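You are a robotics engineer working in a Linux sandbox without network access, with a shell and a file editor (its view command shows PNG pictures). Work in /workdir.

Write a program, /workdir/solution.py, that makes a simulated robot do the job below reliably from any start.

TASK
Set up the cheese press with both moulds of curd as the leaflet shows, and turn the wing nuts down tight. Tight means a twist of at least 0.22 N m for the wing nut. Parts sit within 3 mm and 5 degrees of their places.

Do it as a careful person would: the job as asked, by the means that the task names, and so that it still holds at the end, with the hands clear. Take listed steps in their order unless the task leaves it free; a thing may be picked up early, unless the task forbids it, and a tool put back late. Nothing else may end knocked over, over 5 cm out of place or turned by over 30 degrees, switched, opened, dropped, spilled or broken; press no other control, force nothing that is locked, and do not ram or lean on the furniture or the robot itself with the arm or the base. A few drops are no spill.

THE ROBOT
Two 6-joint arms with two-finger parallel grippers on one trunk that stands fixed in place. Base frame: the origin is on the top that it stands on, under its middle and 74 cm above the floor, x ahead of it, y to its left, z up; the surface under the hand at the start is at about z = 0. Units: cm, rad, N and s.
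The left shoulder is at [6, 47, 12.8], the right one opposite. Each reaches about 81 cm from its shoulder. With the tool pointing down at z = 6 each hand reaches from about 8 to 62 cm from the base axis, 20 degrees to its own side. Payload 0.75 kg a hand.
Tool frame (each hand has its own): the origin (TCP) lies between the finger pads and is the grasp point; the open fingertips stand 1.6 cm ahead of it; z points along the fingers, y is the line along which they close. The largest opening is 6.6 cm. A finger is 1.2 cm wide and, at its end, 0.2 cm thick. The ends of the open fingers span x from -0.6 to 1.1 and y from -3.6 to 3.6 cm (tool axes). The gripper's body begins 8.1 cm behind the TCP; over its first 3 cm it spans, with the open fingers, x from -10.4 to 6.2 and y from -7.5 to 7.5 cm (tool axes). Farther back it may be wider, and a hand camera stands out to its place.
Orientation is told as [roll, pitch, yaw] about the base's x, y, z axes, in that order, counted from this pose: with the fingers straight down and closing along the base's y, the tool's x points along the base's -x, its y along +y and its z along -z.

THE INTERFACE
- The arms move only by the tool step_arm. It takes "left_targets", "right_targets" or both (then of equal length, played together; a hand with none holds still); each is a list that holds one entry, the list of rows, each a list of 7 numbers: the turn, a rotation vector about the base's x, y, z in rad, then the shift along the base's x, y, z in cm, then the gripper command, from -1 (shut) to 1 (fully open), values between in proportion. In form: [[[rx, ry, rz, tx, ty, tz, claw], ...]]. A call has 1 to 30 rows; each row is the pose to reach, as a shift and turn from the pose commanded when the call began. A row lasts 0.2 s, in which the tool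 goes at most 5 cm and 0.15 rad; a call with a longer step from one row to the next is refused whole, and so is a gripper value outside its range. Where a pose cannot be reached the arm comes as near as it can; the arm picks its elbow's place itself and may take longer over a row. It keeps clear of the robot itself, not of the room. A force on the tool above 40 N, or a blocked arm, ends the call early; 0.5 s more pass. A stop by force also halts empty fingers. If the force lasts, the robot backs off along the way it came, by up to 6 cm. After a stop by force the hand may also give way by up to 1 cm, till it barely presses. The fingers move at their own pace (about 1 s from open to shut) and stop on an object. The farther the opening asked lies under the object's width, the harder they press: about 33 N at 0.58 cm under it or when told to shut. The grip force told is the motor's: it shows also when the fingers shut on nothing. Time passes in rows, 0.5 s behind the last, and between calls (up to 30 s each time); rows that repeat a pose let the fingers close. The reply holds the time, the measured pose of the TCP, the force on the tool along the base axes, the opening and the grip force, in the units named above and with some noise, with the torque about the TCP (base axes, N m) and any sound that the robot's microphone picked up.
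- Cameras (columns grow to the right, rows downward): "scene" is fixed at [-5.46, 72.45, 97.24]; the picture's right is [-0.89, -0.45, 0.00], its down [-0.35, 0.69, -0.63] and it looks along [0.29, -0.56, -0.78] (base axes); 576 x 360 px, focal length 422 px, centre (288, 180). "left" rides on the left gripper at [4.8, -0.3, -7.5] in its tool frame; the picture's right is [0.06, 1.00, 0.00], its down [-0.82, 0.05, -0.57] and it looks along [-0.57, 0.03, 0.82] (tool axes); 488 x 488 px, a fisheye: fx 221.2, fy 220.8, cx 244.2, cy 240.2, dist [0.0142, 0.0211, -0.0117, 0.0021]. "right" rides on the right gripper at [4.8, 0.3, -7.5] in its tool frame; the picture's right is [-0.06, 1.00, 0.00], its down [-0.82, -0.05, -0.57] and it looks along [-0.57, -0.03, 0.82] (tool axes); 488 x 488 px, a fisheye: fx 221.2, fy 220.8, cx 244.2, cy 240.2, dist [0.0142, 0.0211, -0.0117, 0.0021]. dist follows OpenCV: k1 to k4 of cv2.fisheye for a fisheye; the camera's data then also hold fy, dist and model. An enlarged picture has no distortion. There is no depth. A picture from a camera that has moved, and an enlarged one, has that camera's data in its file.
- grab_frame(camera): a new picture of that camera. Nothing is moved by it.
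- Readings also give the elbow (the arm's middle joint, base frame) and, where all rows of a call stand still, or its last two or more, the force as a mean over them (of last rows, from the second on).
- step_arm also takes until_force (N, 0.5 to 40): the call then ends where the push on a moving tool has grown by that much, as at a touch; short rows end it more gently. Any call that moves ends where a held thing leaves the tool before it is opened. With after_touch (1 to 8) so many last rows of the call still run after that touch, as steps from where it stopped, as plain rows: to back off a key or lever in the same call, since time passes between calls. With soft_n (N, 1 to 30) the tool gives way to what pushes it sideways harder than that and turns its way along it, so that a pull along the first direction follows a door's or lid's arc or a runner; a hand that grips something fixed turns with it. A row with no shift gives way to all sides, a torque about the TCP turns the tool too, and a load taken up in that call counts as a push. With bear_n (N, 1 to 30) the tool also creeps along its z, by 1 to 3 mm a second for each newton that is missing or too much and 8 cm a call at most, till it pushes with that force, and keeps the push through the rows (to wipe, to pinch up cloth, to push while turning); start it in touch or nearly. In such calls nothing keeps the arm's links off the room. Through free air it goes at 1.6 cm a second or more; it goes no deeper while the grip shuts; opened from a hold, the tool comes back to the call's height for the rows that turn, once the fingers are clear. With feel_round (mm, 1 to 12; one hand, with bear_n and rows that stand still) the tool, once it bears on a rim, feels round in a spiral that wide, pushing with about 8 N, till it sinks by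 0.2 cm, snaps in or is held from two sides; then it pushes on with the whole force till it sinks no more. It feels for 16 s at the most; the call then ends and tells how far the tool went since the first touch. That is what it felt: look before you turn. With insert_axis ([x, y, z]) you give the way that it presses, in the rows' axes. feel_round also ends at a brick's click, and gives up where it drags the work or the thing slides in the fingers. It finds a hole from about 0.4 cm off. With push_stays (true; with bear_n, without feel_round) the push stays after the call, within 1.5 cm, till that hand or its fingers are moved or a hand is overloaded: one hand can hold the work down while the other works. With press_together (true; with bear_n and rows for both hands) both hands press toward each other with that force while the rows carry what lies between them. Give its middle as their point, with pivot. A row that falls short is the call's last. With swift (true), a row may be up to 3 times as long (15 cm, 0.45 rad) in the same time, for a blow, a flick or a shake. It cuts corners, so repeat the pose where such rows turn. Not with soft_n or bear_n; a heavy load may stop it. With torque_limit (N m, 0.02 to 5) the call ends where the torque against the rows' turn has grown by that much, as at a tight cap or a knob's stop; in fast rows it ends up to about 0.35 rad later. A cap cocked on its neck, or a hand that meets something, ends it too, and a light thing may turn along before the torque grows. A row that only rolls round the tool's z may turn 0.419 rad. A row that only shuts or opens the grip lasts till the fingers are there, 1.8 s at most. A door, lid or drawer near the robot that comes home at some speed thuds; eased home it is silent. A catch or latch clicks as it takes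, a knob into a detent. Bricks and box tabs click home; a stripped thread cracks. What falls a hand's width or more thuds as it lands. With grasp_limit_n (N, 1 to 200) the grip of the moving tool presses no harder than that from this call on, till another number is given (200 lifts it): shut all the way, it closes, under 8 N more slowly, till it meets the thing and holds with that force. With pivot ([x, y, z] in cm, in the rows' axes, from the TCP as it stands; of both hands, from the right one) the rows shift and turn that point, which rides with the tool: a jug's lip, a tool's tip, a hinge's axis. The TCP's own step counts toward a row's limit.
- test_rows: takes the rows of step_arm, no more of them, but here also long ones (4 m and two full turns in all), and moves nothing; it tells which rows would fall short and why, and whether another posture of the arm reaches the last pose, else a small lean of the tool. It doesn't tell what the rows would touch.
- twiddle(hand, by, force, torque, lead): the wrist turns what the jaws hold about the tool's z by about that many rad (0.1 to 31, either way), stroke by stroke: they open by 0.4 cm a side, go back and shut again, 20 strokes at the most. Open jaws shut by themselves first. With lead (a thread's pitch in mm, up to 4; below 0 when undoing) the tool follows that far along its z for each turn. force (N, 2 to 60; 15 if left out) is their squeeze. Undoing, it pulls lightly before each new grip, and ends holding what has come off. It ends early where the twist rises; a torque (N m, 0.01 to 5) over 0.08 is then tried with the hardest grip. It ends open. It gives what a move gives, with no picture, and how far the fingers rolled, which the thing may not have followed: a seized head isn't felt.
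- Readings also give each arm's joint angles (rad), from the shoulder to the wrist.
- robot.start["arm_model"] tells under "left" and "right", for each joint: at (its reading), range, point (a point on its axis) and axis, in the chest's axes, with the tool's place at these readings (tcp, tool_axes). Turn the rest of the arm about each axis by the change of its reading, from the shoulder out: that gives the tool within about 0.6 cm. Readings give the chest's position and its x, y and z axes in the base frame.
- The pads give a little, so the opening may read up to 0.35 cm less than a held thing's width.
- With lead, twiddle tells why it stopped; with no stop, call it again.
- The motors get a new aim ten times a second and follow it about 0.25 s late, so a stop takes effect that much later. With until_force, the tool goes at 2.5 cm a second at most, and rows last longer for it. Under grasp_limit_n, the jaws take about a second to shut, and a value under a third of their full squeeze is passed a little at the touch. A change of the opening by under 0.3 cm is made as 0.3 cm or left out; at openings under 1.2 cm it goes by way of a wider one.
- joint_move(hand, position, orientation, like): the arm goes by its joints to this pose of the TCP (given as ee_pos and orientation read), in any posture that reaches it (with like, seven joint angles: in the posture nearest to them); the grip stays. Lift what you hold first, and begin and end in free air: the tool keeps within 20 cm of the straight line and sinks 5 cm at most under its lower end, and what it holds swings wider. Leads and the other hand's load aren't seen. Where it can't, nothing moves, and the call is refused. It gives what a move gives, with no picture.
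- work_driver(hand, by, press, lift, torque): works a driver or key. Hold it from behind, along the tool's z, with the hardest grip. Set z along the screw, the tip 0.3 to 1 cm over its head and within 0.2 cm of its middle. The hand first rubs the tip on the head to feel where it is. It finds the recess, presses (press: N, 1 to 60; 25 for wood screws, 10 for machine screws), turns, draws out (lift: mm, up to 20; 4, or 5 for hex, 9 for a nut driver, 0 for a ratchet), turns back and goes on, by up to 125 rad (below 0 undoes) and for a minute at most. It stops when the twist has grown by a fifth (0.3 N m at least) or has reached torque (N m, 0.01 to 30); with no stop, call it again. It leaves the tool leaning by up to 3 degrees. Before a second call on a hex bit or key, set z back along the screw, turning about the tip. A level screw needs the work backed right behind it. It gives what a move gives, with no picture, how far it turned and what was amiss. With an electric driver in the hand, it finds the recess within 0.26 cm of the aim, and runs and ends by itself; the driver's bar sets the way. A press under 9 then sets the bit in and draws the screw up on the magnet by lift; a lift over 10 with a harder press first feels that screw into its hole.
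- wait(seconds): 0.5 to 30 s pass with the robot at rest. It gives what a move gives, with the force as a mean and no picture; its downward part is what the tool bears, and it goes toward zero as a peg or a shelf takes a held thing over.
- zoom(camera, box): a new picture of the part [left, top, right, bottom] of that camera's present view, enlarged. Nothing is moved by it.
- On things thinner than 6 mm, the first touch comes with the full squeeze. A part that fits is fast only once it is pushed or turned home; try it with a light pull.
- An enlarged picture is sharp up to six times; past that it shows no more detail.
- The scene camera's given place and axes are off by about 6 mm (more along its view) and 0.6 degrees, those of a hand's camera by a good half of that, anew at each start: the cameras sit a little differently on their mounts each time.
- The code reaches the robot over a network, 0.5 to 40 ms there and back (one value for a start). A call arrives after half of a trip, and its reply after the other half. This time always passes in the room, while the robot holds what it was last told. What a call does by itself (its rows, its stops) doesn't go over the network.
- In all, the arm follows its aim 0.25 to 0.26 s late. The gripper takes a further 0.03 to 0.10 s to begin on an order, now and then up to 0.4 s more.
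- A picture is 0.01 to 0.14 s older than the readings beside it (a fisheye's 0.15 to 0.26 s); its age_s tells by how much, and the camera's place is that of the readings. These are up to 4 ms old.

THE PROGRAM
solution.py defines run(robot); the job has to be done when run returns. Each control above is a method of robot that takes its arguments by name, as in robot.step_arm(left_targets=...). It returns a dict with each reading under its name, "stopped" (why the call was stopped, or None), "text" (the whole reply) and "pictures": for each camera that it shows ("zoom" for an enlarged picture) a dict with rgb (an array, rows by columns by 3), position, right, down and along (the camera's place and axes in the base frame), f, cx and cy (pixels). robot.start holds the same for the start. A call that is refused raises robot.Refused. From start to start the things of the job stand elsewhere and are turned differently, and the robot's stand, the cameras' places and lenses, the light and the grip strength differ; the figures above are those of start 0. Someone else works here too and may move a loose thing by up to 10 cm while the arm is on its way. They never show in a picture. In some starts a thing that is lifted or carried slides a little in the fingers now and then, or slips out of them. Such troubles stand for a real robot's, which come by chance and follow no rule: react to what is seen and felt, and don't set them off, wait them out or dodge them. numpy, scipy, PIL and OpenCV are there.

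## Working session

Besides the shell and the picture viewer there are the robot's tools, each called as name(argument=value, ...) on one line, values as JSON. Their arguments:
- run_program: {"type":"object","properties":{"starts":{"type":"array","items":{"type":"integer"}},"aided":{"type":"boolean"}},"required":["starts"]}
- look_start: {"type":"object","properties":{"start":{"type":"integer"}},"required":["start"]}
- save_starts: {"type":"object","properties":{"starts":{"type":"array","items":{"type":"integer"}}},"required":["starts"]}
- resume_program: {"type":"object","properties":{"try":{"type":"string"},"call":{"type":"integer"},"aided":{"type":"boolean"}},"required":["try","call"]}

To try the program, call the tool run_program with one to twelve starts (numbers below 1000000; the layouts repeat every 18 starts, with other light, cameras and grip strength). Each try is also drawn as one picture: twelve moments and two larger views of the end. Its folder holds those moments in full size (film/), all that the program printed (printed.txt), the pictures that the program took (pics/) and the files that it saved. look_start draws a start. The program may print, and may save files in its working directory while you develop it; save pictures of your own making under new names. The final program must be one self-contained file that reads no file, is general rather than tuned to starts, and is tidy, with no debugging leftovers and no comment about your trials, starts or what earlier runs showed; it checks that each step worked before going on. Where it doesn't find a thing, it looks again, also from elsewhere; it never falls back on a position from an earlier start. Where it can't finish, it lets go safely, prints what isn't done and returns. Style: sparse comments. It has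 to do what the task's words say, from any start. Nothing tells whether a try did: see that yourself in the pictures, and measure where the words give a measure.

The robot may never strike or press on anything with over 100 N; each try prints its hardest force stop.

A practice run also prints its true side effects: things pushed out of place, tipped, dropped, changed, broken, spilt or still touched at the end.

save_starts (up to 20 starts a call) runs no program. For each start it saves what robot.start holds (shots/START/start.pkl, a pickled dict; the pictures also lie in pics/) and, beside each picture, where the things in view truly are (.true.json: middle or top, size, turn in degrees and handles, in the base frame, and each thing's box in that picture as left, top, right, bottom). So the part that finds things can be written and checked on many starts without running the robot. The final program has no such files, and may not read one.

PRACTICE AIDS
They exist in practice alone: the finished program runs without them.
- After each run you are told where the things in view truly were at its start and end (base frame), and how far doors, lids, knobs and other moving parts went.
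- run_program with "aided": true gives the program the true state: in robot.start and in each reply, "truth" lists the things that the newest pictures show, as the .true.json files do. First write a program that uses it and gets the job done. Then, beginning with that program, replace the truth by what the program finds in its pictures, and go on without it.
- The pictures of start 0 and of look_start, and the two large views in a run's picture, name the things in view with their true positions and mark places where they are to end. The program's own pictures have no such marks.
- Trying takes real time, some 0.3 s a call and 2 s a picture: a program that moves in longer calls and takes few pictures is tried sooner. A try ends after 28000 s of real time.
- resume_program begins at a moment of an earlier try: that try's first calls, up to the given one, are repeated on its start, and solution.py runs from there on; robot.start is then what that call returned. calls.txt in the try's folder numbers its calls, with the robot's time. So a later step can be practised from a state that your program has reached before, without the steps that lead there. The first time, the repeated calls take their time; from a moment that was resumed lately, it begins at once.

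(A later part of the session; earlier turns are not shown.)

run_program(starts=[179,180,181,182,183,184,185,186,187,188,189,190], aided=true)

```text
start 179: the program ran to its end; ended at 1261 s after 728 calls; force stops 0; side effects: none; picture: runs/038_start179/film.png
truly, at the start (base frame, cm): whey pan middle [8.4, 22.5, 1.2], turned -89.0 degrees; press bar middle [33.1, -25.0, 1.0], turned -77.0 degrees; cheese mould middle [27.3, 26.1, 2.6], turned -82.0 degrees; follower middle [32.3, 47.3, 2.0], turned -109.0 degrees; press spring middle [21.2, -14.6, 1.5], turned -80.0 degrees; spring collar middle [7.5, -13.0, 0.5], turned -108.0 degrees; cheese mould middle [29.5, 34.0, 2.6], turned -88.0 degrees; follower middle [21.5, 46.8, 2.0], turned -77.0 degrees; press spring middle [35.8, -7.9, 1.5], turned -53.0 degrees; spring collar middle [23.6, -21.5, 0.5], turned -53.0 degrees; wing nut middle [6.5, -26.7, 1.3], turned -55.0 degrees; wing nut middle [17.3, -32.3, 1.3], turned -102.0 degrees; leaflet middle [52.0, 41.6, 13.3], turned -102.0 degrees; water jug middle [63.0, -45.0, 10.5], turned -75.0 degrees
truly, at the end (base frame, cm): whey pan middle [24.9, 5.1, 3.0], turned -90.0 degrees; press bar middle [25.0, 4.9, 10.2], turned -90.0 degrees; cheese mould middle [24.8, 9.1, 4.8], turned 24.0 degrees; follower middle [25.0, 1.3, 7.2], turned 177.0 degrees; press spring middle [25.0, 15.7, 12.7], turned 35.0 degrees; spring collar middle [25.1, 15.8, 14.8], turned -19.0 degrees; cheese mould middle [24.9, 1.3, 4.8], turned -60.0 degrees; follower middle [24.8, 9.0, 7.2], turned -9.0 degrees; press spring middle [25.0, -5.9, 12.7], turned 7.0 degrees; spring collar middle [25.0, -5.8, 14.8], turned -61.0 degrees; wing nut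 middle [25.0, 15.8, 16.5], turned 2.0 degrees; wing nut middle [25.0, -5.8, 16.5], turned -41.0 degrees; leaflet middle [52.0, 41.6, 13.3], turned -102.0 degrees
The press is set up and both wing nuts are tight.

start 180: the program ran to its end; ended at 1257 s after 759 calls; force stops 0; side effects: none; picture: runs/038_start180/film.png
truly, at the start (base frame, cm): whey pan middle [8.5, 16.8, 1.2], turned -119.0 degrees; press bar middle [39.6, -27.9, 1.0], turned -117.0 degrees; cheese mould middle [40.9, 9.5, 2.6], turned -82.0 degrees; follower middle [32.0, 40.7, 2.0], turned -88.0 degrees; press spring middle [15.0, -23.0, 1.5], turned -104.0 degrees; spring collar middle [7.4, -18.5, 0.5], turned -107.0 degrees; cheese mould middle [26.7, 29.3, 2.6], turned -77.0 degrees; follower middle [21.6, 46.3, 2.0], turned -92.0 degrees; press spring middle [24.3, -23.1, 1.5], turned -100.0 degrees; spring collar middle [25.7, -32.0, 0.5], turned -130.0 degrees; wing nut middle [14.4, -35.8, 1.3], turned -85.0 degrees; wing nut middle [20.9, -42.4, 1.3], turned -88.0 degrees; leaflet middle [50.7, 38.3, 13.3], turned -96.0 degrees; water jug middle [63.0, -50.0, 10.5], turned -75.0 degrees
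truly, at the end (base frame, cm): whey pan middle [24.9, 0.1, 3.0], turned -90.0 degrees; press bar middle [25.0, -0.1, 10.2], turned -90.0 degrees; cheese mould middle [24.9, -3.7, 4.8], turned -87.0 degrees; follower middle [24.8, 4.1, 7.2], turned -102.0 degrees; press spring middle [25.0, 10.8, 12.7], turned 102.0 degrees; spring collar middle [25.0, 10.8, 14.8], turned -75.0 degrees; cheese mould middle [24.9, 4.1, 4.8], turned -2.0 degrees; follower middle [24.9, -3.7, 7.2], turned -167.0 degrees; press spring middle [24.9, -10.9, 12.7], turned -84.0 degrees; spring collar middle [25.0, -10.8, 14.8], turned -103.0 degrees; wing nut middle [25.0, 10.8, 16.5], turned 17.0 degrees; wing nut middle [25.0, -10.8, 16.5], turned 107.0 degrees; leaflet middle [50.7, 38.3, 13.3], turned -96.0 degrees
The press is set up and both wing nuts are tight.

start 181: the program ran to its end; ended at 1276 s after 753 calls; force stops 0; side effects: none; picture: runs/038_start181/film.png
truly, at the start (base frame, cm): whey pan middle [21.5, 34.7, 1.2], turned -99.0 degrees; press bar middle [49.8, -10.4, 1.0], turned -114.0 degrees; cheese mould middle [36.6, 30.7, 2.6], turned -59.0 degrees; follower middle [35.8, 48.9, 2.0], turned -103.0 degrees; press spring middle [19.6, -5.5, 1.5], turned -84.0 degrees; spring collar middle [15.6, -14.9, 0.5], turned -77.0 degrees; cheese mould middle [39.7, 40.3, 2.6], turned -62.0 degrees; follower middle [23.6, 49.1, 2.0], turned -98.0 degrees; press spring middle [17.8, 0.7, 1.5], turned -89.0 degrees; spring collar middle [24.7, -18.8, 0.5], turned -103.0 degrees; wing nut middle [14.1, -29.2, 1.3], turned -72.0 degrees; wing nut middle [17.8, -22.3, 1.3], turned -71.0 degrees; leaflet middle [55.8, 48.0, 13.3], turned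 -92.0 degrees
truly, at the end (base frame, cm): whey pan middle [29.9, 10.1, 3.0], turned 90.0 degrees; press bar middle [30.0, 10.0, 10.2], turned -90.0 degrees; cheese mould middle [29.9, 6.2, 4.8], turned -29.0 degrees; follower middle [29.9, 6.2, 7.2], turned 169.0 degrees; press spring middle [30.0, -0.7, 12.7], turned -69.0 degrees; spring collar middle [30.0, 20.9, 14.8], turned -154.0 degrees; cheese mould middle [29.9, 14.1, 4.8], turned 35.0 degrees; follower middle [29.9, 14.1, 7.2], turned -38.0 degrees; press spring middle [30.0, 20.8, 12.7], turned -73.0 degrees; spring collar middle [30.0, -0.8, 14.8], turned -87.0 degrees; wing nut middle [30.0, 20.8, 16.5], turned 2.0 degrees; wing nut middle [30.0, -0.8, 16.5], turned -51.0 degrees; leaflet middle [55.8, 48.0, 13.3], turned -92.0 degrees
The press is set up and both wing nuts are tight.

start 182: the program ran to its end; ended at 1201 s after 710 calls; force stops 0; side effects: none; picture: runs/038_start182/film.png
truly, at the start (base frame, cm): whey pan middle [17.1, 27.6, 1.2], turned -116.0 degrees; press bar middle [39.3, -34.5, 1.0], turned -99.0 degrees; cheese mould middle [44.0, 10.8, 2.6], turned -103.0 degrees; follower middle [45.3, 38.1, 2.0], turned -64.0 degrees; press spring middle [19.0, -12.1, 1.5], turned -76.0 degrees; spring collar middle [20.8, -26.8, 0.5], turned -108.0 degrees; cheese mould middle [45.0, 27.4, 2.6], turned -101.0 degrees; follower middle [36.6, 43.3, 2.0], turned -69.0 degrees; press spring middle [25.9, -17.1, 1.5], turned -70.0 degrees; spring collar middle [26.8, -28.3, 0.5], turned -64.0 degrees; wing nut middle [13.4, -36.3, 1.3], turned -89.0 degrees; wing nut middle [31.0, -39.9, 1.3], turned -69.0 degrees; water jug middle [68.0, -50.0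, 10.5], turned -75.0 degrees
truly, at the end (base frame, cm): whey pan middle [29.9, 0.1, 3.0], turned -90.0 degrees; press bar middle [30.0, 0.0, 10.2], turned -90.0 degrees; cheese mould middle [29.9, -3.7, 4.8], turned 178.0 degrees; follower middle [29.8, -3.7, 7.2], turned -156.0 degrees; press spring middle [30.0, 10.9, 12.7], turned 86.0 degrees; spring collar middle [30.0, 10.8, 14.8], turned -74.0 degrees; cheese mould middle [30.0, 4.0, 4.8], turned -41.0 degrees; follower middle [30.0, 4.0, 7.2], turned -99.0 degrees; press spring middle [30.1, -10.8, 12.7], turned -83.0 degrees; spring collar middle [30.0, -10.8, 14.8], turned -4.0 degrees; wing nut middle [30.0, 10.8, 16.5], turned 3.0 degrees; wing nut middle [30.0, -10.8, 16.5], turned 6.0 degrees
The press is set up and both wing nuts are tight.

start 183: the program ran to its end; ended at 1395 s after 810 calls; force stops 0; side effects: none; picture: runs/038_start183/film.png
truly, at the start (base frame, cm): whey pan middle [12.7, 18.2, 1.2], turned -124.0 degrees; press bar middle [36.9, -30.2, 1.0], turned -118.0 degrees; cheese mould middle [34.8, 18.0, 2.6], turned -89.0 degrees; follower middle [26.0, 32.6, 2.0], turned -93.0 degrees; press spring middle [18.6, -24.4, 1.5], turned -95.0 degrees; spring collar middle [19.1, -28.9, 0.5], turned -81.0 degrees; cheese mould middle [26.7, 22.1, 2.6], turned -107.0 degrees; follower middle [34.7, 31.5, 2.0], turned -54.0 degrees; press spring middle [23.5, -22.1, 1.5], turned -70.0 degrees; spring collar middle [23.7, -29.6, 0.5], turned -83.0 degrees; wing nut middle [4.9, -32.8, 1.3], turned -60.0 degrees; wing nut middle [20.6, -41.7, 1.3], turned -66.0 degrees; leaflet middle [54.8, 31.1, 13.3], turned -94.0 degrees; water jug middle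 [63.0, -50.0, 10.5], turned -75.0 degrees
truly, at the end (base frame, cm): whey pan middle [24.9, 0.1, 3.0], turned -90.0 degrees; press bar middle [25.0, -0.1, 10.2], turned -90.0 degrees; cheese mould middle [24.9, 4.1, 4.8], turned 45.0 degrees; follower middle [24.8, -3.7, 7.2], turned -123.0 degrees; press spring middle [24.9, 10.8, 12.7], turned 82.0 degrees; spring collar middle [25.0, 10.7, 14.8], turned 156.0 degrees; cheese mould middle [24.9, -3.7, 4.8], turned -103.0 degrees; follower middle [24.8, 4.1, 7.2], turned 22.0 degrees; press spring middle [25.0, -10.8, 12.7], turned -46.0 degrees; spring collar middle [25.1, -10.8, 14.8], turned 35.0 degrees; wing nut middle [25.0, 10.8, 16.5], turned -12.0 degrees; wing nut middle [25.0, -10.8, 16.5], turned 108.0 degrees; leaflet middle [54.8, 31.1, 13.3], turned -94.0 degrees
The press is set up and both wing nuts are tight.

start 184: the program ran to its end; ended at 1192 s after 694 calls; force stops 0; side effects: none; picture: runs/038_start184/film.png
truly, at the start (base frame, cm): whey pan middle [21.4, 22.6, 1.2], turned -84.0 degrees; press bar middle [36.4, -33.2, 1.0], turned -79.0 degrees; cheese mould middle [32.2, 16.1, 2.6], turned -91.0 degrees; follower middle [31.8, 33.9, 2.0], turned -83.0 degrees; press spring middle [8.9, -22.1, 1.5], turned -69.0 degrees; spring collar middle [18.2, -32.3, 0.5], turned -71.0 degrees; cheese mould middle [32.0, 25.0, 2.6], turned -90.0 degrees; follower middle [21.8, 39.2, 2.0], turned -93.0 degrees; press spring middle [21.0, -25.2, 1.5], turned -120.0 degrees; spring collar middle [29.1, -31.4, 0.5], turned -79.0 degrees; wing nut middle [9.3, -30.9, 1.3], turned -76.0 degrees; wing nut middle [23.2, -43.4, 1.3], turned -76.0 degrees; leaflet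 middle [48.4, 31.5, 13.3], turned -96.0 degrees; water jug middle [63.0, -55.0, 10.5], turned -75.0 degrees
truly, at the end (base frame, cm): whey pan middle [24.9, -5.0, 3.0], turned -90.0 degrees; press bar middle [24.9, -5.0, 10.2], turned -90.0 degrees; cheese mould middle [24.9, -9.0, 4.8], turned -136.0 degrees; follower middle [24.8, -1.1, 7.2], turned -176.0 degrees; press spring middle [24.9, -15.8, 12.7], turned -100.0 degrees; spring collar middle [25.1, -15.8, 14.7], turned -27.0 degrees; cheese mould middle [24.8, -1.0, 4.8], turned 30.0 degrees; follower middle [25.0, -8.9, 7.2], turned 28.0 degrees; press spring middle [24.9, 5.8, 12.7], turned -105.0 degrees; spring collar middle [25.0, 5.8, 14.8], turned -48.0 degrees; wing nut middle [25.0, 5.8, 16.5], turned 157.0 degrees; wing nut middle [25.0, -15.8, 16.5], turned 66.0 degrees; leaflet middle [48.4, 31.5, 13.3], turned -96.0 degrees
The press is set up and both wing nuts are tight.

start 185: the program ran to its end; ended at 1289 s after 772 calls; force stops 0; side effects: none; picture: runs/038_start185/film.png
truly, at the start (base frame, cm): whey pan middle [15.1, 19.6, 1.2], turned -52.0 degrees; press bar middle [41.0, -23.7, 1.0], turned -102.0 degrees; cheese mould middle [36.3, 22.1, 2.6], turned -92.0 degrees; follower middle [35.6, 43.0, 2.0], turned -95.0 degrees; press spring middle [19.6, -24.7, 1.5], turned -122.0 degrees; spring collar middle [26.9, -33.6, 0.5], turned -71.0 degrees; cheese mould middle [33.4, 31.4, 2.6], turned -89.0 degrees; follower middle [27.2, 39.6, 2.0], turned -62.0 degrees; press spring middle [24.4, -23.2, 1.5], turned -72.0 degrees; spring collar middle [30.6, -27.4, 0.5], turned -116.0 degrees; wing nut middle [20.9, -41.8, 1.3], turned -110.0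 degrees; wing nut middle [34.2, -42.6, 1.3], turned -74.0 degrees; leaflet middle [58.8, 30.2, 13.3], turned -106.0 degrees; water jug middle [68.0, -50.0, 10.5], turned -75.0 degrees
truly, at the end (base frame, cm): whey pan middle [29.9, 0.1, 3.0], turned -90.0 degrees; press bar middle [30.0, 0.0, 10.2], turned -90.0 degrees; cheese mould middle [29.9, -3.7, 4.8], turned -151.0 degrees; follower middle [29.8, -3.7, 7.2], turned 147.0 degrees; press spring middle [30.0, 10.9, 12.7], turned -62.0 degrees; spring collar middle [30.0, 10.8, 14.8], turned -24.0 degrees; cheese mould middle [29.9, 3.9, 4.8], turned 18.0 degrees; follower middle [30.0, 3.9, 7.2], turned -99.0 degrees; press spring middle [30.0, -10.8, 12.7], turned -25.0 degrees; spring collar middle [30.0, -10.8, 14.8], turned -175.0 degrees; wing nut middle [30.0, 10.8, 16.5], turned -101.0 degrees; wing nut middle [30.0, -10.8, 16.5], turned 122.0 degrees
The press is set up and both wing nuts are tight.

start 186: the program ran to its end; ended at 1221 s after 723 calls; force stops 0; side effects: none; picture: runs/038_start186/film.png
truly, at the start (base frame, cm): whey pan middle [16.2, 25.2, 1.2], turned -111.0 degrees; press bar middle [46.3, -26.9, 1.0], turned -111.0 degrees; cheese mould middle [42.9, 15.9, 2.6], turned -99.0 degrees; follower middle [34.7, 38.6, 2.0], turned -80.0 degrees; press spring middle [11.6, -13.0, 1.5], turned -94.0 degrees; spring collar middle [10.7, -23.9, 0.5], turned -77.0 degrees; cheese mould middle [33.9, 24.5, 2.6], turned -84.0 degrees; follower middle [28.6, 47.0, 2.0], turned -114.0 degrees; press spring middle [17.6, -15.0, 1.5], turned -56.0 degrees; spring collar middle [17.7, -29.8, 0.5], turned -116.0 degrees; wing nut middle [18.9, -36.8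, 1.3], turned -109.0 degrees; wing nut middle [26.1, -41.5, 1.3], turned -87.0 degrees; leaflet middle [63.4, 26.5, 13.3], turned -90.0 degrees; water jug middle [68.0, -50.0, 10.5], turned -75.0 degrees
truly, at the end (base frame, cm): whey pan middle [29.9, 0.1, 3.0], turned -90.0 degrees; press bar middle [30.0, 0.0, 10.2], turned -90.0 degrees; cheese mould middle [29.9, -3.7, 4.8], turned -127.0 degrees; follower middle [29.8, -3.7, 7.2], turned -111.0 degrees; press spring middle [29.9, 10.9, 12.7], turned -78.0 degrees; spring collar middle [30.0, -10.7, 14.8], turned -137.0 degrees; cheese mould middle [29.8, 4.0, 4.8], turned 8.0 degrees; follower middle [29.7, 4.1, 7.2], turned -39.0 degrees; press spring middle [30.0, -10.7, 12.7], turned -146.0 degrees; spring collar middle [30.0, 10.9, 14.8], turned -103.0 degrees; wing nut middle [30.0, 10.8, 16.5], turned -30.0 degrees; wing nut middle [30.0, -10.8, 16.5], turned 93.0 degrees
The press is set up and both wing nuts are tight.

start 187: the program ran to its end; ended at 1195 s after 715 calls; force stops 0; side effects: none; picture: runs/038_start187/film.png
truly, at the start (base frame, cm): whey pan middle [12.8, 19.7, 1.2], turned -97.0 degrees; press bar middle [40.4, -33.0, 1.0], turned -90.0 degrees; cheese mould middle [31.5, 15.5, 2.6], turned -113.0 degrees; follower middle [29.7, 33.1, 2.0], turned -93.0 degrees; press spring middle [15.1, -26.5, 1.5], turned -66.0 degrees; spring collar middle [21.2, -35.6, 0.5], turned -96.0 degrees; cheese mould middle [26.4, 24.8, 2.6], turned -71.0 degrees; follower middle [21.9, 38.0, 2.0], turned -72.0 degrees; press spring middle [24.0, -23.4, 1.5], turned -84.0 degrees; spring collar middle [32.2, -24.4, 0.5], turned -123.0 degrees; wing nut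 middle [7.2, -32.6, 1.3], turned -87.0 degrees; wing nut middle [34.0, -46.6, 1.3], turned -94.0 degrees; leaflet middle [49.0, 13.3, 13.3], turned -94.0 degrees; water jug middle [63.0, -55.0, 10.5], turned -75.0 degrees
truly, at the end (base frame, cm): whey pan middle [24.9, -4.9, 3.0], turned -90.0 degrees; press bar middle [24.9, -5.0, 10.2], turned -90.0 degrees; cheese mould middle [24.9, -8.8, 4.8], turned -125.0 degrees; follower middle [24.9, -8.7, 7.2], turned -137.0 degrees; press spring middle [25.0, -15.8, 12.7], turned -95.0 degrees; spring collar middle [25.0, -15.8, 14.8], turned -52.0 degrees; cheese mould middle [24.8, -0.9, 4.8], turned 47.0 degrees; follower middle [24.8, -0.9, 7.2], turned 17.0 degrees; press spring middle [25.0, 5.7, 12.7], turned -120.0 degrees; spring collar middle [25.0, 5.8, 14.8], turned -167.0 degrees; wing nut middle [25.0, 5.8, 16.5], turned 151.0 degrees; wing nut middle [25.0, -15.8, 16.5], turned 121.0 degrees
The press is set up and both wing nuts are tight.

start 188: the program ran to its end; ended at 630 s after 393 calls; force stops 0; side effects: none; picture: runs/038_start188/film.png
truly, at the start (base frame, cm): whey pan middle [9.0, 25.9, 1.2], turned -116.0 degrees; press bar middle [31.2, -32.0, 1.0], turned -69.0 degrees; cheese mould middle [25.6, 20.0, 2.6], turned -79.0 degrees; follower middle [30.3, 38.5, 2.0], turned -116.0 degrees; press spring middle [2.6, -14.7, 1.5], turned -123.0 degrees; spring collar middle [6.7, -22.7, 0.5], turned -120.0 degrees; cheese mould middle [29.3, 29.1, 2.6], turned -113.0 degrees; follower middle [22.3, 43.8, 2.0], turned -87.0 degrees; press spring middle [29.9, -15.6, 1.5], turned -55.0 degrees; spring collar middle [15.2, -29.1, 0.5], turned -100.0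 degrees; wing nut middle [4.9, -33.4, 1.3], turned -71.0 degrees; wing nut middle [18.3, -36.4, 1.3], turned -74.0 degrees; leaflet middle [47.9, 35.5, 13.3], turned -88.0 degrees; water jug middle [58.0, -50.0, 10.5], turned -75.0 degrees
truly, at the end (base frame, cm): whey pan middle [19.9, -0.1, 3.4], turned -90.0 degrees; press bar middle [31.2, -32.0, 1.0], turned -69.0 degrees; cheese mould middle [25.6, 20.0, 2.6], turned -79.0 degrees; follower middle [30.3, 38.5, 2.0], turned -116.0 degrees; press spring middle [2.6, -14.7, 1.5], turned -123.0 degrees; spring collar middle [6.7, -22.7, 0.5], turned -120.0 degrees; cheese mould middle [29.3, 29.1, 2.6], turned -113.0 degrees; follower middle [22.3, 43.8, 2.0], turned -87.0 degrees; press spring middle [29.9, -15.6, 1.5], turned -55.0 degrees; spring collar middle [15.2, -29.1, 0.5], turned -100.0 degrees; wing nut middle [4.9, -33.4, 1.3], turned -71.0 degrees; wing nut middle [18.3, -36.4, 1.3], turned -74.0 degrees; leaflet middle [47.9, 35.5, 13.3], turned -88.0 degrees; water jug middle [58.0, -50.0, 10.5], turned -75.0 degrees
TROUBLE the whey pan could not be put in its place
Not in place: 1 x whey pan, 1 x bar, 2 x follower, 2 x mould, 2 x spring, 2 x collar, 2 x wing nut

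start 189: the program ran to its end; ended at 1273 s after 757 calls; force stops 0; side effects: none; picture: runs/038_start189/film.png
truly, at the start (base frame, cm): whey pan middle [7.5, 19.4, 1.2], turned -87.0 degrees; press bar middle [35.5, -25.9, 1.0], turned -95.0 degrees; cheese mould middle [28.7, 21.1, 2.6], turned -118.0 degrees; follower middle [31.9, 36.3, 2.0], turned -67.0 degrees; press spring middle [19.2, -20.6, 1.5], turned -84.0 degrees; spring collar middle [17.0, -29.7, 0.5], turned -88.0 degrees; cheese mould middle [22.0, 32.2, 2.6], turned -61.0 degrees; follower middle [29.9, 45.5, 2.0], turned -102.0 degrees; press spring middle [23.0, -25.3, 1.5], turned -95.0 degrees; spring collar middle [12.0, -24.6, 0.5], turned -59.0 degrees; wing nut middle [12.5, -31.7, 1.3], turned -101.0 degrees; wing nut middle [23.1, -36.7, 1.3], turned -45.0 degrees; water jug middle [63.0, -50.0, 10.5], turned -75.0 degrees; leaflet middle [52.0, 23.9, 13.3], turned -82.0 degrees
truly, at the end (base frame, cm): whey pan middle [24.9, 0.1, 3.0], turned -90.0 degrees; press bar middle [25.0, 0.0, 10.2], turned -90.0 degrees; cheese mould middle [24.9, -3.7, 4.8], turned -103.0 degrees; follower middle [24.8, -3.7, 7.2], turned -127.0 degrees; press spring middle [24.9, 10.7, 12.7], turned 105.0 degrees; spring collar middle [25.0, 10.7, 14.8], turned 85.0 degrees; cheese mould middle [24.8, 4.0, 4.8], turned 45.0 degrees; follower middle [24.7, 4.0, 7.2], turned -128.0 degrees; press spring middle [25.0, -10.8, 12.7], turned -64.0 degrees; spring collar middle [25.0, -10.8, 14.8], turned -119.0 degrees; wing nut middle [25.0, 10.8, 16.5], turned 155.0 degrees; wing nut middle [25.0, -10.8, 16.5], turned 138.0 degrees; leaflet middle [52.0, 23.9, 13.3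], turned -82.0 degrees
The press is set up and both wing nuts are tight.

start 190: the program ran to its end; ended at 1373 s after 852 calls; force stops 0; side effects: none; picture: runs/038_start190/film.png
truly, at the start (base frame, cm): whey pan middle [9.1, 22.4, 1.2], turned -110.0 degrees; press bar middle [38.9, -16.5, 1.0], turned -117.0 degrees; cheese mould middle [23.7, 19.5, 2.6], turned -123.0 degrees; follower middle [27.8, 42.1, 2.0], turned -68.0 degrees; press spring middle [13.9, -23.7, 1.5], turned -51.0 degrees; spring collar middle [25.4, -27.5, 0.5], turned -75.0 degrees; cheese mould middle [30.2, 29.5, 2.6], turned -64.0 degrees; follower middle [16.6, 37.9, 2.0], turned -97.0 degrees; press spring middle [26.0, -19.4, 1.5], turned -88.0 degrees; spring collar middle [18.0, -28.6, 0.5], turned -70.0 degrees; wing nut middle [8.6, -31.9, 1.3], turned -101.0 degrees; wing nut middle [17.8, -39.0, 1.3], turned -115.0 degrees; leaflet middle [50.0, 36.9, 13.3], turned -97.0 degrees; water jug middle [58.0, -50.0, 10.5], turned -75.0 degrees
truly, at the end (base frame, cm): whey pan middle [19.9, 0.1, 3.0], turned -90.0 degrees; press bar middle [20.0, 0.0, 10.2], turned -90.0 degrees; cheese mould middle [19.9, -3.8, 4.8], turned -106.0 degrees; follower middle [19.8, -3.8, 7.2], turned -114.0 degrees; press spring middle [20.0, -10.8, 12.7], turned -120.0 degrees; spring collar middle [20.0, -10.8, 14.7], turned -32.0 degrees; cheese mould middle [19.9, 4.0, 4.8], turned 22.0 degrees; follower middle [19.8, 4.1, 7.2], turned -102.0 degrees; press spring middle [20.0, 10.7, 12.7], turned -68.0 degrees; spring collar middle [20.0, 10.8, 14.8], turned 171.0 degrees; wing nut middle [20.0, 10.8, 16.5], turned -30.0 degrees; wing nut middle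 [20.0, -10.8, 16.5], turned 115.0 degrees; leaflet middle [50.0, 36.9, 13.3], turned -97.0 degrees; water jug middle [58.0, -50.0, 10.5], turned -75.0 degrees
The press is set up and both wing nuts are tight.
```

```bash
cd /workdir; awk '/plan whey pan/{f=1} f' runs/038_start188/notes.txt | grep -v "settle\|lead" | cut -c1-210 | head -90
```

```text
[73] plan whey pan left 3.05 0.28 lean 0.00 0.00  [13.19 23.56  2.51]
[76] confirm whey pan [ 8.93 25.91  1.32] 64.77 0.84 0.84 true [9.0, 25.9, 1.2] y-116 t0
[83] take [ 0.01 -0.14 -0.27]
[86] hold whey pan 0.22 0.71 182 [-0.88  0.21  0.21] [-0.03  0.07  0.1 ]
[91] hold whey pan 0.22 0.73 175 [-0.21 -2.35 -0.33] [ 0.05  0.04 -0.05]
[92] seat press 1.00 36 [-0.1   0.    0.23]
[100] entry 0.58 [ 0.03 -0.43 -0.23] [-0.02 -0.08  0.49] [0.3 2.4 1.9]
[101]   down 0.16 [-0.01 -0.1   0.35] 0.38 [0.3 2.6 2.5] 
[102]   down 0.44 [ 0.   -0.13  0.33] 0.36 [0.1 1.1 8.1] 
[102] before left 0.36 [0.1 1.1 8.1] 
[103] after -0.10 [ 0.34  0.1  -0.09] [-4.6  7.1  3.1]  
[104] after -0.13 [ 0.33  0.12 -0.03] [-10.8  25.7  13.1]  
[105]   down 0.25 [ 0.33  0.12 -0.03] -0.13 [-8.1 19.7 18.9] 
[105] pressed -0.13 [-8.1 19.7 18.9] 
[112] seat press 0.98 105 [ 0.01  0.06 -0.04]
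[113] placed whey pan 1.00 140 [-0.05  3.5  -1.14] [-0.06 -0.03  0.41] true [20.0, 0.0, 3.4] y-91 t4
[116] seat press 0.82 211 [ 0.06  0.11 -0.01]
[117] placed whey pan 1.00 140 [ 0.12  3.22 -1.1 ] [-0.05 -0.01  0.39] true [20.0, 0.0, 3.4] y-91 t4
[120] seat press 0.85 158 [-0.01  0.03 -0.02]
[121] placed whey pan 1.00 134 [-0.11  3.52 -1.05] [-0.02  0.01  0.41] true [20.0, 0.0, 3.4] y-91 t4
[124] sized whey pan [19.96 -0.03  3.48] 88.98 4.07 0.78 0.08 0.91 true [20.0, 0.0, 3.4] y-91 t4
[124] plan whey pan left 4.73 0.28 lean 10.00 10.60  [15.25  0.01  5.39]
[128] sized whey pan [20.01  0.13  3.24] 89.02 0.37 0.72 0.08 0.94 true [20.0, 0.0, 3.4] y-91 t4
[133] take [-0.02  0.14 -0.29]
[136] hold whey pan 0.22 0.71 140 [-0.64 -1.04 -0.51] [-0.1   0.07 -0.42]
[138] hold whey pan 0.22 0.72 140 [ 0.2   0.18 -0.03] [-0.01 -0.   -0.01]
[139] seat press 1.00 25 [0.08 0.02 0.25]
[144] entry 0.58 [-0.14 -0.22 -0.15] [-0.04 -0.04  0.41] [-0.5  3.6  3.6]
[145]   down 0.23 [-0.   -0.22  0.35] 0.32 [-0.3  1.2  6.9] 
[146]   down 0.29 [-0.12 -0.48  0.1 ] 0.09 [0.4 1.6 9.7] 
[146] before left 0.09 [0.4 1.6 9.7] 
[147] after 0.09 [ 0.07 -0.81  0.18] [ 5.5 -4.3  1.1]  
[148] after 0.08 [0.07 0.02 0.19] [ 4.6 -5.5  4.8]  
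[149]   down 0.25 [0.06 0.02 0.2 ] 0.08 [ 4.8  0.2 15.3] 
[149] pressed 0.08 [ 4.8  0.2 15.3] 
[156] seat press 0.99 103 [ 0.02  0.08 -0.07]
[157] placed whey pan 0.99 137 [-2.43 -0.15 -0.35] [-0.08 -0.19  0.42] true [19.9, -0.1, 3.4] y-90 t2
[160] seat press 0.77 213 [-0.09  0.36  0.01]
[161] placed whey pan 1.00 140 [-2.49 -0.45 -0.44] [-0.05 -0.21  0.39] true [19.9, -0.1, 3.4] y-90 t2
[164] seat press 0.91 125 [ 0.01  0.07 -0.01]
[165] placed whey pan 1.00 133 [-2.53 -0.29 -0.28] [-0.06 -0.17  0.42] true [19.9, -0.1, 3.4] y-90 t2
[168] sized whey pan [19.88 -0.15  3.54] 89.73 2.45 0.77 0.08 0.90 true [19.9, -0.1, 3.4] y-90 t2
[168] plan whey pan left 3.90 0.28 lean 0.00 2.45  [24.75 -0.37  4.92]
[172] sized whey pan [19.96 -0.13  3.45] 90.01 2.45 0.57 0.08 0.52 true [19.9, -0.1, 3.4] y-90 t2
[172] trouble the whey pan is not where it was
[176] seat press 0.74 154 [ 0.01  0.06 -0.02]
[177] placed whey pan 1.00 140 [-2.49 -0.19 -0.33] [-0.08 -0.18  0.41] true [19.9, -0.1, 3.4] y-90 t2
[180] seat press 0.73 246 [0.03 0.06 0.01]
[181] placed whey pan 1.00 140 [-2.49 -0.38 -0.41] [-0.08 -0.17  0.4 ] true [19.9, -0.1, 3.4] y-90 t2
[184] seat press 0.78 192 [ 0.02  0.05 -0.  ]
[185] placed whey pan 1.00 132 [-2.44 -0.33 -0.26] [-0.07 -0.18  0.41] true [19.9, -0.1, 3.4] y-90 t2
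[188] sized whey pan [19.87 -0.13  3.51] 89.75 2.55 0.77 0.08 0.92 true [19.9, -0.1, 3.4] y-90 t2
[188] plan whey pan left 3.90 0.28 lean 0.00 2.55  [24.73 -0.35  4.91]
[192] sized whey pan [19.94 -0.12  3.4 ] 89.97 2.63 0.56 0.08 0.51 true [19.9, -0.1, 3.4] y-90 t2
[192] trouble the whey pan is not where it was
[196] seat press 0.75 157 [ 0.01  0.05 -0.03]
[197] placed whey pan 0.99 139 [-2.51 -0.27 -0.32] [-0.08 -0.17  0.42] true [19.9, -0.1, 3.4] y-90 t2
[200] seat press 0.68 243 [0.07 0.08 0.02]
[201] placed whey pan 1.00 140 [-2.54 -0.38 -0.41] [-0.07 -0.18  0.4 ] true [19.9, -0.1, 3.4] y-90 t2
[204] seat press 0.76 190 [ 0.03  0.04 -0.02]
[205] placed whey pan 1.00 133 [-2.44 -0.31 -0.26] [-0.07 -0.21  0.42] true [19.9, -0.1, 3.4] y-90 t2
[208] sized whey pan [19.9  -0.16  3.52] 89.76 2.52 0.77 0.08 0.91 true [19.9, -0.1, 3.4] y-90 t2
[208] plan whey pan left 3.92 0.28 lean 0.00 2.52  [24.76 -0.38  4.91]
[212] sized whey pan [19.96 -0.11  3.47] 90.02 2.35 0.57 0.08 0.52 true [19.9, -0.1, 3.4] y-90 t2
[212] trouble the whey pan is not where it was
[216] seat press 0.76 157 [ 0.03  0.03 -0.03]
[217] placed whey pan 0.99 139 [-2.5  -0.21 -0.31] [-0.07 -0.17  0.43] true [19.9, -0.1, 3.4] y-90 t2
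[220] seat press 0.67 250 [0.03 0.08 0.  ]
[221] placed whey pan 1.00 140 [-2.41 -0.44 -0.41] [-0.07 -0.18  0.42] true [19.9, -0.1, 3.4] y-90 t2
[224] seat press 0.75 191 [ 0.03  0.08 -0.01]
[225] placed whey pan 1.00 133 [-2.39 -0.32 -0.26] [-0.06 -0.2   0.43] true [19.9, -0.1, 3.4] y-90 t2
[228] sized whey pan [19.86 -0.17  3.55] 89.74 2.59 0.78 0.08 0.92 true [19.9, -0.1, 3.4] y-90 t2
[228] plan whey pan left 3.90 0.28 lean 0.00 2.59  [24.73 -0.39  4.93]
[232] sized whey pan [19.98 -0.11  3.55] 89.97 2.19 0.56 0.08 0.50 true [19.9, -0.1, 3.4] y-90 t2
[232] trouble the whey pan is not where it was
[236] seat press 0.76 154 [ 0.03  0.04 -0.03]
[237] placed whey pan 0.99 140 [-2.51 -0.2  -0.3 ] [-0.08 -0.18  0.42] true [19.9, -0.1, 3.4] y-90 t2
[240] seat press 0.69 245 [0.05 0.07 0.01]
[241] placed whey pan 1.00 140 [-2.51 -0.38 -0.41] [-0.07 -0.18  0.4 ] true [19.9, -0.1, 3.4] y-90 t2
[244] seat press 0.76 191 [ 0.04  0.05 -0.02]
[245] placed whey pan 1.00 132 [-2.41 -0.3  -0.27] [-0.07 -0.19  0.42] true [19.9, -0.1, 3.4] y-90 t2
[248] sized whey pan [19.86 -0.16  3.55] 89.80 2.38 0.79 0.08 0.92 true [19.9, -0.1, 3.4] y-90 t2
[248] plan whey pan left 3.81 0.28 lean 0.00 2.38  [24.71 -0.37  4.97]
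[252] sized whey pan [19.94 -0.11  3.47] 89.95 2.25 0.56 0.08 0.51 true [19.9, -0.1, 3.4] y-90 t2
[252] trouble the whey pan is not where it was
[256] seat press 0.73 153 [-0.01  0.05 -0.03]
[257] placed whey pan 1.00 140 [-2.51 -0.18 -0.3 ] [-0.08 -0.18  0.42] true [19.9, -0.1, 3.4] y-90 t2
[260] seat press 0.70 247 [0.06 0.08 0.01]
[261] placed whey pan 1.00 140 [-2.42 -0.35 -0.42] [-0.08 -0.18  0.4 ] true [19.9, -0.1, 3.4] y-90 t2
[264] seat press 0.76 189 [0.01 0.07 0.  ]
```

```bash
cd /workdir && grep -c "" runs/038_start*/notes.txt; grep -H "trouble\|blocked" runs/038_start*/notes.txt | grep -v start188 | cut -c1-160; grep -H "\] wings" runs/038_start*/notes.txt | cut -c1-150 | head -30
```

```text
runs/038_start179/notes.txt:362
runs/038_start180/notes.txt:363
runs/038_start181/notes.txt:366
runs/038_start182/notes.txt:346
runs/038_start183/notes.txt:392
runs/038_start184/notes.txt:343
runs/038_start185/notes.txt:377
runs/038_start186/notes.txt:340
runs/038_start187/notes.txt:362
runs/038_start188/notes.txt:206
runs/038_start189/notes.txt:363
runs/038_start190/notes.txt:417
runs/038_start179/notes.txt:[645] blocked 1.44
runs/038_start180/notes.txt:[181] trouble the left hand was stopped on its way
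runs/038_start180/notes.txt:[232] trouble the follower is not where it was
runs/038_start180/notes.txt:[354] trouble the right hand was stopped on its way
runs/038_start181/notes.txt:[207] trouble the follower is not where it was
runs/038_start181/notes.txt:[656] blocked 2.16
runs/038_start183/notes.txt:[125] trouble the left hand was stopped on its way
runs/038_start183/notes.txt:[455] trouble the right hand was stopped on its way
runs/038_start184/notes.txt:[70] trouble the whey pan is not where it was
runs/038_start184/notes.txt:[451] blocked 1.71
runs/038_start187/notes.txt:[371] trouble the spring is not where it was
runs/038_start187/notes.txt:[433] blocked 2.10
runs/038_start187/notes.txt:[445] blocked 2.11
runs/038_start189/notes.txt:[203] trouble the follower is not where it was
runs/038_start190/notes.txt:[292] trouble the follower does not lie well in the fingers
runs/038_start190/notes.txt:[457] blocked 5.32
runs/038_start190/notes.txt:[573] blocked 1.98
runs/038_start190/notes.txt:[605] trouble the right hand was stopped on its way
runs/038_start183/notes.txt:[649] wings 0.74 [ 24.47 -10.88  15.51] -37.80 [25.0, -10.8, 16.5] 126 0
runs/038_start183/notes.txt:[794] wings 0.81 [24.64 10.85 15.51] -73.04 [25.0, 10.8, 16.5] 39 0 [25.0, -10.8, 16.5] 108 0
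runs/038_start184/notes.txt:[679] wings 0.80 [25.11  5.45 15.47] -66.44 [25.0, 5.8, 16.5] -156 0 [25.0, -15.8, 16.5] 66 0
runs/038_start185/notes.txt:[758] wings 0.76 [29.73 10.96 15.67] -54.95 [30.0, 10.8, 16.5] -65 0 [30.0, -10.8, 16.5] 122 0
runs/038_start186/notes.txt:[577] wings 0.76 [ 29.84 -10.51  15.48] -12.55 [30.0, -10.8, 16.5] 96 0
runs/038_start189/notes.txt:[744] wings 0.78 [24.85 10.95 15.47] -73.04 [25.0, 10.8, 16.5] -147 0 [25.0, -10.8, 16.5] 138 0
runs/038_start190/notes.txt:[702] wings 0.85 [ 20.21 -11.2   15.6 ] -19.96 [20.0, -10.8, 16.7] -115 0
```

```bash
cd /workdir && ls runs/038_start188/s01[267]*; python mont.py tmp/m.png 3 1 runs/038_start188/s0168_sized.jpg runs/038_start188/s0172_sized.jpg runs/038_start188/s0128_sized.jpg; cat src/e_find.py
```

```text
runs/038_start188/s0120_seat.jpg
runs/038_start188/s0121_placed.jpg
runs/038_start188/s0124_sized.jpg
runs/038_start188/s0128_sized.jpg
runs/038_start188/s0160_seat.jpg
runs/038_start188/s0161_placed.jpg
runs/038_start188/s0164_seat.jpg
runs/038_start188/s0165_placed.jpg
runs/038_start188/s0168_sized.jpg
runs/038_start188/s0172_sized.jpg
runs/038_start188/s0176_seat.jpg
runs/038_start188/s0177_placed.jpg


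# ---------------------------------------------------------------- finding things

# Ranges of log(red / green) and log(blue / green), taken against the table's grey.
TINTS = {"blue": ((-1.5, -0.12), (0.1, 1.2)), "red": ((0.55, 3), (-0.7, 0.4)), "wood": ((0.1, 0.6), (-1.1, -0.2)),
         "brass": ((-0.15, 0.65), (-3, -0.3)), "curd": ((-0.15, 0.25), (-0.8, -0.07)), "grey": ((-0.2, 0.2), (-0.3, 0.25))}


def tinted(rgb, grey, colour):
    c = np.log((rgb + 8) / (grey + 8))
    (r0, r1), (b0, b1) = TINTS[colour]
    red, blue = c[..., 0] - c[..., 1], c[..., 2] - c[..., 1]
    return (red > r0) & (red < r1) & (blue > b0) & (blue < b1)


def disc(radius):
    return cv2.getStructuringElement(cv2.MORPH_ELLIPSE, (2 * radius + 1,) * 2)


class Chart:
    """The table from above, as one picture shows it."""
    CELL = 0.25

    def __init__(self, picture, z, known=()):
        eye = picture.pose[:3, 3]
        low = np.maximum(eye[:2] - 1.4 * eye[2], (-6, -66))
        high = np.minimum(eye[:2] + 1.4 * eye[2], (62, 66))
        xs, ys = (np.arange(a, b, self.CELL) for a, b in zip(low, high))
        P = grid(xs, ys, [z]).reshape(len(xs), len(ys), 3)
        self.low, self.z = low, z
        self.rgb = picture.sample(picture.rgb, picture.project(P))
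        few = P[1::3, 1::3]
        seen = picture.clear(few.reshape(-1, 3), known, 0.25).reshape(few.shape[:2]) & (norm(few - eye, axis=2) < 1.7 * eye[2])
        self.seen = cv2.erode(cv2.resize(seen.astype(np.uint8), P.shape[1::-1], interpolation=cv2.INTER_NEAREST), disc(2)) > 0
        self.grey = np.median(self.rgb[self.seen], 0) if self.seen.any() else np.full(3, 128.0)

    def patches(self, mask, close=2):
        """Middle, area, length, breadth and direction of each patch of the mask."""
        mask = cv2.morphologyEx((mask & self.seen).astype(np.uint8), cv2.MORPH_CLOSE, disc(close))
        found = []
        for contour in cv2.findContours(mask, cv2.RETR_EXTERNAL, cv2.CHAIN_APPROX_NONE)[0]:
            corners = cv2.boxPoints(cv2.minAreaRect(contour))[:, ::-1] * self.CELL + self.low
            short, long = sorted((corners[1] - corners[0], corners[2] - corners[1]), key=norm)
            found.append((corners.mean(0), cv2.contourArea(contour) * self.CELL ** 2, norm(long), norm(short),
                          np.arctan2(long[1], long[0])))
        return sorted(found, key=lambda patch: -patch[1])


def search(picture, shape, pose, reach, step, swing=0.0, others=()):
    """The pose near the given one, on the same level, whose outline agrees best with the picture."""
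    shifts = np.arange(-reach, reach + step / 2, step)
    yaws = np.linspace(-swing, swing, 2 * int(np.ceil(swing * shape.radius / step / 2)) + 1)
    nudges = grid([0], [0], yaws, shifts, shifts, [0])
    blur = 0.7 * step * picture.scale(apply(pose, shape.middle))
    scores = np.concatenate([picture.match(shape, pose, part, blur, others)
                             for part in np.array_split(nudges, len(nudges) // 4000 + 1)])
    return nudged(pose, nudges[scores.argmax()]), scores.max()


def home_in(picture, shape, pose, spread, blurs=(6, 4, 3, 2), others=(), patch=None):
    """Like search, but for all six freedoms: narrows a cloud of poses down to those that agree best."""
    random, mean = np.random.default_rng(0), np.zeros(6)
    for blur in blurs:
        nudges = random.multivariate_normal(mean, spread, 600 if patch else 1500)
        scores = picture.match(shape, pose, nudges, blur, others)
        if patch and shape.vivid:
            scores += [2 * patch.overlap(nudged(pose, d)) for d in nudges]
        best = nudges[np.argsort(-scores)[:25]]
        mean, spread = best.mean(0), np.cov(best.T) + 0.1 * spread
    return nudged(pose, mean)


def camera_spread(picture, pose, angle, length):
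    """How a thing seems to move when the camera's pose is that uncertain."""
    G = jacobian(lambda d: gap(picture.pose @ inv(nudged(picture.pose, d)) @ pose, pose), 6)[1]
    return G @ spread_of(angle, length) @ G.T


def find_press(picture):
    chart = Chart(picture, BASE_TOP)
    for middle, area, *_, yaw in chart.patches(tinted(chart.rgb, chart.grey, "wood"))[:2]:
        for quarter in (0, 1) if area > 120 else ():
            pose = search(picture, PRESS, flat(*middle, 0, wrap(yaw + quarter * np.pi / 2, np.pi)), 4, 0.7, 0.25)[0]
            pose = home_in(picture, PRESS, pose, spread_of((4, 4, 1.5), (0.5, 0.5, 1)))
            pose, cov, share, n = fit(picture, PRESS, pose, camera_spread(picture, pose, 3, 1.5), WIDE)
            if share > 0.7 and n > 120:
                return pose, cov
    return None


def level_spread(shape, length):
    """How far a thing that stands on a known level may seem to be off."""
    return spread_of((1, 1, 10 if shape.period or shape is CARD else 0.01), (length, length, 0.25))


def find_card(picture):
    eye, tries = picture.pose[:3, 3], []
    for x, y in grid(np.arange(42, 75, 10), np.arange(-30, 31, 10) + eye[1]):
        if len(picture.outline(CARD, flat(x, y, 0, -np.pi / 2))) > 70:
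            tries.append(search(picture, CARD, flat(x, y, 0, -np.pi / 2), 5, 1, 0.4))
    for pose, _ in sorted(tries, key=lambda t: -t[1])[:3]:
        pose, _, share, n = fit(picture, CARD, pose, level_spread(CARD, 2), WIDE[3:])
        if share > 0.7 and n > 80:
            return pose
    return None


def seeds(chart, shape):
    """Places and turns at which such a thing might stand."""
    if shape is NUT:
        light = np.log(chart.rgb.mean(2) + 20)
        rough = np.abs(light - cv2.medianBlur((light * 40).astype(np.uint8), 25) / 40) > 0.13
        coloured = cv2.dilate((~tinted(chart.rgb, chart.grey, "grey")).astype(np.uint8), disc(3)) > 0
        mask = rough & ~coloured
    else:
        mask = tinted(chart.rgb, chart.grey, shape.colour)
    low, high = {PAN: (40, 320), BAR: (25, 190), MOULD: (3, 90), FOLLOWER: (8, 70)}.get(shape, (0.7, 22))
    return [flat(*middle, 0, yaw) for middle, area, length, _, yaw in chart.patches(mask, 1)
            if low < area < high and length < 4 * shape.radius + 3][:8]


def coloured_like(picture, shape, pose, grey, others):
    """Whether a part shows its colour: a standing mould that of the curd in it, a fallen one its pale wall."""
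    pale = shape is MOULD and tilt_of(pose) > 0.8
    P = apply(pose, shape.shell if pale else shape.skin)
    P = P[picture.clear(P, others)]
    if shape is not MOULD:
        P = P[picture.clear(P, [(pose, shape.solids)])]
    if len(P) < 3:
        return tilt_of(pose) > 1
    rgb = picture.sample(picture.rgb, picture.project(P)[None])[0]
    own = tinted(rgb, grey, shape.colour)
    return np.mean(own | tinted(rgb, grey, "grey")) > 0.85 if pale else own.mean() > 0.22


def upended(shape, pose):
    return pose @ frame(2 * shape.middle, (np.pi, 0, 0))


def right_way_round(picture, pose, others):
    """A fallen mould's pose with its mouth at the end that has the lip, or None if neither end shows."""
    ray = picture.pose[:3, 3] - apply(pose, MOULD.middle)
    away, facing = sorted((pose, upended(MOULD, pose)), key=lambda T: T[:3, 2] @ ray)
    if facing[:3, 2] @ ray < 0.3 * norm(ray):
        return None
    return facing if picture.match(LIP, facing, np.zeros((1, 6)), picture.grain(), others)[0] > 0.65 else away


def on_bare_table(picture, shape, pose, grey, others):
    P = apply(pose, circle(shape.radius + 0.6, 0, 24)[:, :3])
    P = P[picture.clear(P, [*others, (pose, shape.solids)], 0.3)]
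    rgb = picture.sample(picture.rgb, picture.project(P)[None])[0] if len(P) else np.zeros((1, 3))
    return np.mean(tinted(rgb, grey, "grey") & (rgb.sum(1) > 0.45 * grey.sum())) > 0.72


def in_view(picture, shape, pose, others):
    return len(picture.outline(shape, pose, others)) / max(1, len(shape.outline(apply(inv(pose), picture.pose[:3, 3]))))


def merit(picture, shape, pose, share, others):
    """How strongly the picture bears out a fitted pose, from 0 to 1."""
    agrees = picture.match(shape, pose, np.zeros((1, 6)), picture.grain(shape, pose), others)[0]
    return (share + agrees) / 2


def spot(picture, shape, guess, reach, others=()):
    """Find a standing part near a guess; gives its pose and the merit of that."""
    step = max(0.035 * shape.radius, 0.1 * reach, 1.2 / picture.scale(guess[:3, 3]))
    swing = 0 if not shape.period else np.pi / 2 if shape is NUT else 0.2
    pose, _ = search(picture, shape, guess, reach, step, swing, others)
    reaches = np.clip(np.array(NEAR) / 4 * step * picture.scale(pose[:3, 3]), 1.5, None)
    pose, _, share, _ = fit(picture, shape, pose, level_spread(shape, 2 * step), reaches, others)
    return pose, merit(picture, shape, pose, share, others)


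class Patch:
    """The picture round a part, seen head on, with the signs of the part that no known thing accounts for: its
    colour, or for a pale part on the grey table its edges."""
    SIZE = 96

    def __init__(self, picture, shape, middle, grey, things):
        ray, size = middle - picture.pose[:3, 3], norm(shape.shell - shape.middle, axis=1).max()
        view = frame(picture.pose[:3, 3], np.pi * (ray / norm(ray) - UP) / norm(ray / norm(ray) - UP)) @ frame(v=(np.pi, 0, 0))
        self.shape, self.back, self.zoom = shape, inv(view), self.SIZE * norm(ray) / (3.4 * size)
        steps = (np.arange(self.SIZE) + 0.5 - self.SIZE / 2) / self.zoom
        P = apply(view, grid(steps, steps, [1]) * norm(ray))
        if shape.radius > 4:
            P = view[:3, 3] + (P - view[:3, 3]) / np.maximum(1, (P[:, 2:] - view[2, 3]) / min(ray[2], -1))
        rgb = picture.sample(picture.rgb, picture.project(P).reshape(self.SIZE, -1, 2))
        self.counts = picture.clear(P, [(pose, thing.solids) for pose, thing in things]).reshape(rgb.shape[:2])
        behind = np.full(self.counts.shape, "table", object)
        for pose, thing in sorted(things, key=lambda known: known[0][2, 3]):
            behind[self.cover(pose, thing)] = thing.colour

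        def amid(mask):
            return cv2.erode(mask.astype(np.uint8), disc(3)) > 0

        signs = tinted(rgb, grey, shape.colour)
        if shape.vivid:
            signs = cv2.morphologyEx(signs.astype(np.uint8), cv2.MORPH_CLOSE, disc(3 if shape.rough else 1)) > 0
            self.counts &= ~signs | amid(behind != shape.colour)
        else:
            slope = norm(np.gradient(np.log(cv2.GaussianBlur(rgb.mean(2), (0, 0), 1) + 20)), axis=0)
            signs = (signs | tinted(rgb, grey, "grey")) & amid(np.isin(behind, ("wood", "blue")))
            signs |= (slope > 0.04) & amid((behind == "table") & self.counts)
        self.signs = signs & self.counts

    def cover(self, pose, shape):
        mask = np.zeros((self.SIZE,) * 2, np.uint8)
        for solid in shape.solids:
            P = apply(self.back @ pose, solid.corners)
            uv = P[:, 1::-1] / P[:, 2:].clip(1) * self.zoom + self.SIZE / 2 - 0.5
            cv2.fillConvexPoly(mask, cv2.convexHull((4 * uv).astype(np.int32)), 1, shift=2)
        return mask > 0 if shape.vivid or shape is not self.shape else cv2.dilate(mask, disc(3)) > 0

    def overlap(self, pose):
        """How well the part in that pose accounts for the signs, from 0 to 1."""
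        inside, count = self.cover(pose, self.shape), np.count_nonzero
        whole = count(inside & self.counts | self.signs) if self.shape.vivid else count(self.signs)
        return count(inside & self.signs) / max(whole, (0.5 if self.shape.vivid else 0.15) * count(inside), 1)


def laid(shape, tilt, yaw):
    """A part on the table with its middle over the origin, tilted toward its -y."""
    pose = frame(v=(tilt, 0, 0)) @ frame(-shape.middle)
    return flat(0, 0, -lowest(pose, shape.solids), yaw) @ pose


def attitudes(shape):
    """The poses in which a part can lie."""
    for tilt in shape.rests:
        span = (np.pi if shape in (BAR, SPRING, COLLAR) else 2 * np.pi) if 1 < tilt < 3 else shape.period or 0.01
        for yaw in np.arange(0, span, min(0.3, 0.09 + 0.4 / shape.radius)):
            yield laid(shape, tilt, yaw)


def likely_poses(picture, patch, place, reach, others):
    """The ways in which a part may lie near a place, with a score for each, the best first."""
    shape = patch.shape
    step = min(0.25 + 0.06 * shape.radius, reach / 3)
    found = [search(picture, shape, shifted(attitude, place), reach, step, others=others) for attitude in attitudes(shape)]
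    return sorted(((pose, score + patch.overlap(pose)) for pose, score in found), key=lambda entry: -entry[1])


def size_up(picture, patch, guess, reach, others, level):
    """Like spot, for a part that may have fallen over; unless level, it may lie askew on something."""
    shape, about_middle = patch.shape, np.eye(6)
    middle, eye = apply(guess, shape.middle), picture.pose[:3, 3]
    about_middle[3:, :3] = np.cross(np.eye(3), middle - guess[:3, 3])
    angles, depth = ((6 if shape is NUT else 0.2,) * 2 + (8,), 0.25) if level else (14, 2 * reach)
    spread = about_middle @ spread_of(angles, (reach / 2, reach / 2, depth)) @ about_middle.T
    blurs = np.array((0.5, 0.35, 0.25, 0.18, 0.12)) * min(reach, 0.4 * shape.radius) * picture.scale(middle)
    rough = home_in(picture, shape, guess, spread, blurs, others, patch)
    pose, _, share, _ = fit(picture, shape, rough, spread / 2, NEAR, others)
    pose = rough if shape.rough else pose
    worth, overlap = merit(picture, shape, pose, share, others) + 2 * shape.rough, patch.overlap(pose)
    worth = (worth + overlap) / 2 - 0.1 if shape.vivid else min(worth, overlap - 0.12)
    ray = apply(pose, shape.middle) - eye
    if level or lowest(pose, shape.solids) < 0.04 * norm(ray):
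        if tilt_of(pose) < 0.25 / shape.radius ** 0.5:
            pose = flat(*apply(pose, shape.middle), yaw_of(pose)) @ frame(-shape.middle)
        pose = shifted(pose, -ray * lowest(pose, shape.solids) / ray[2])
    return pose, worth


def standing(pose):
    return tilt_of(pose) < 0.01 and pose[2, 3] < 0.3
```

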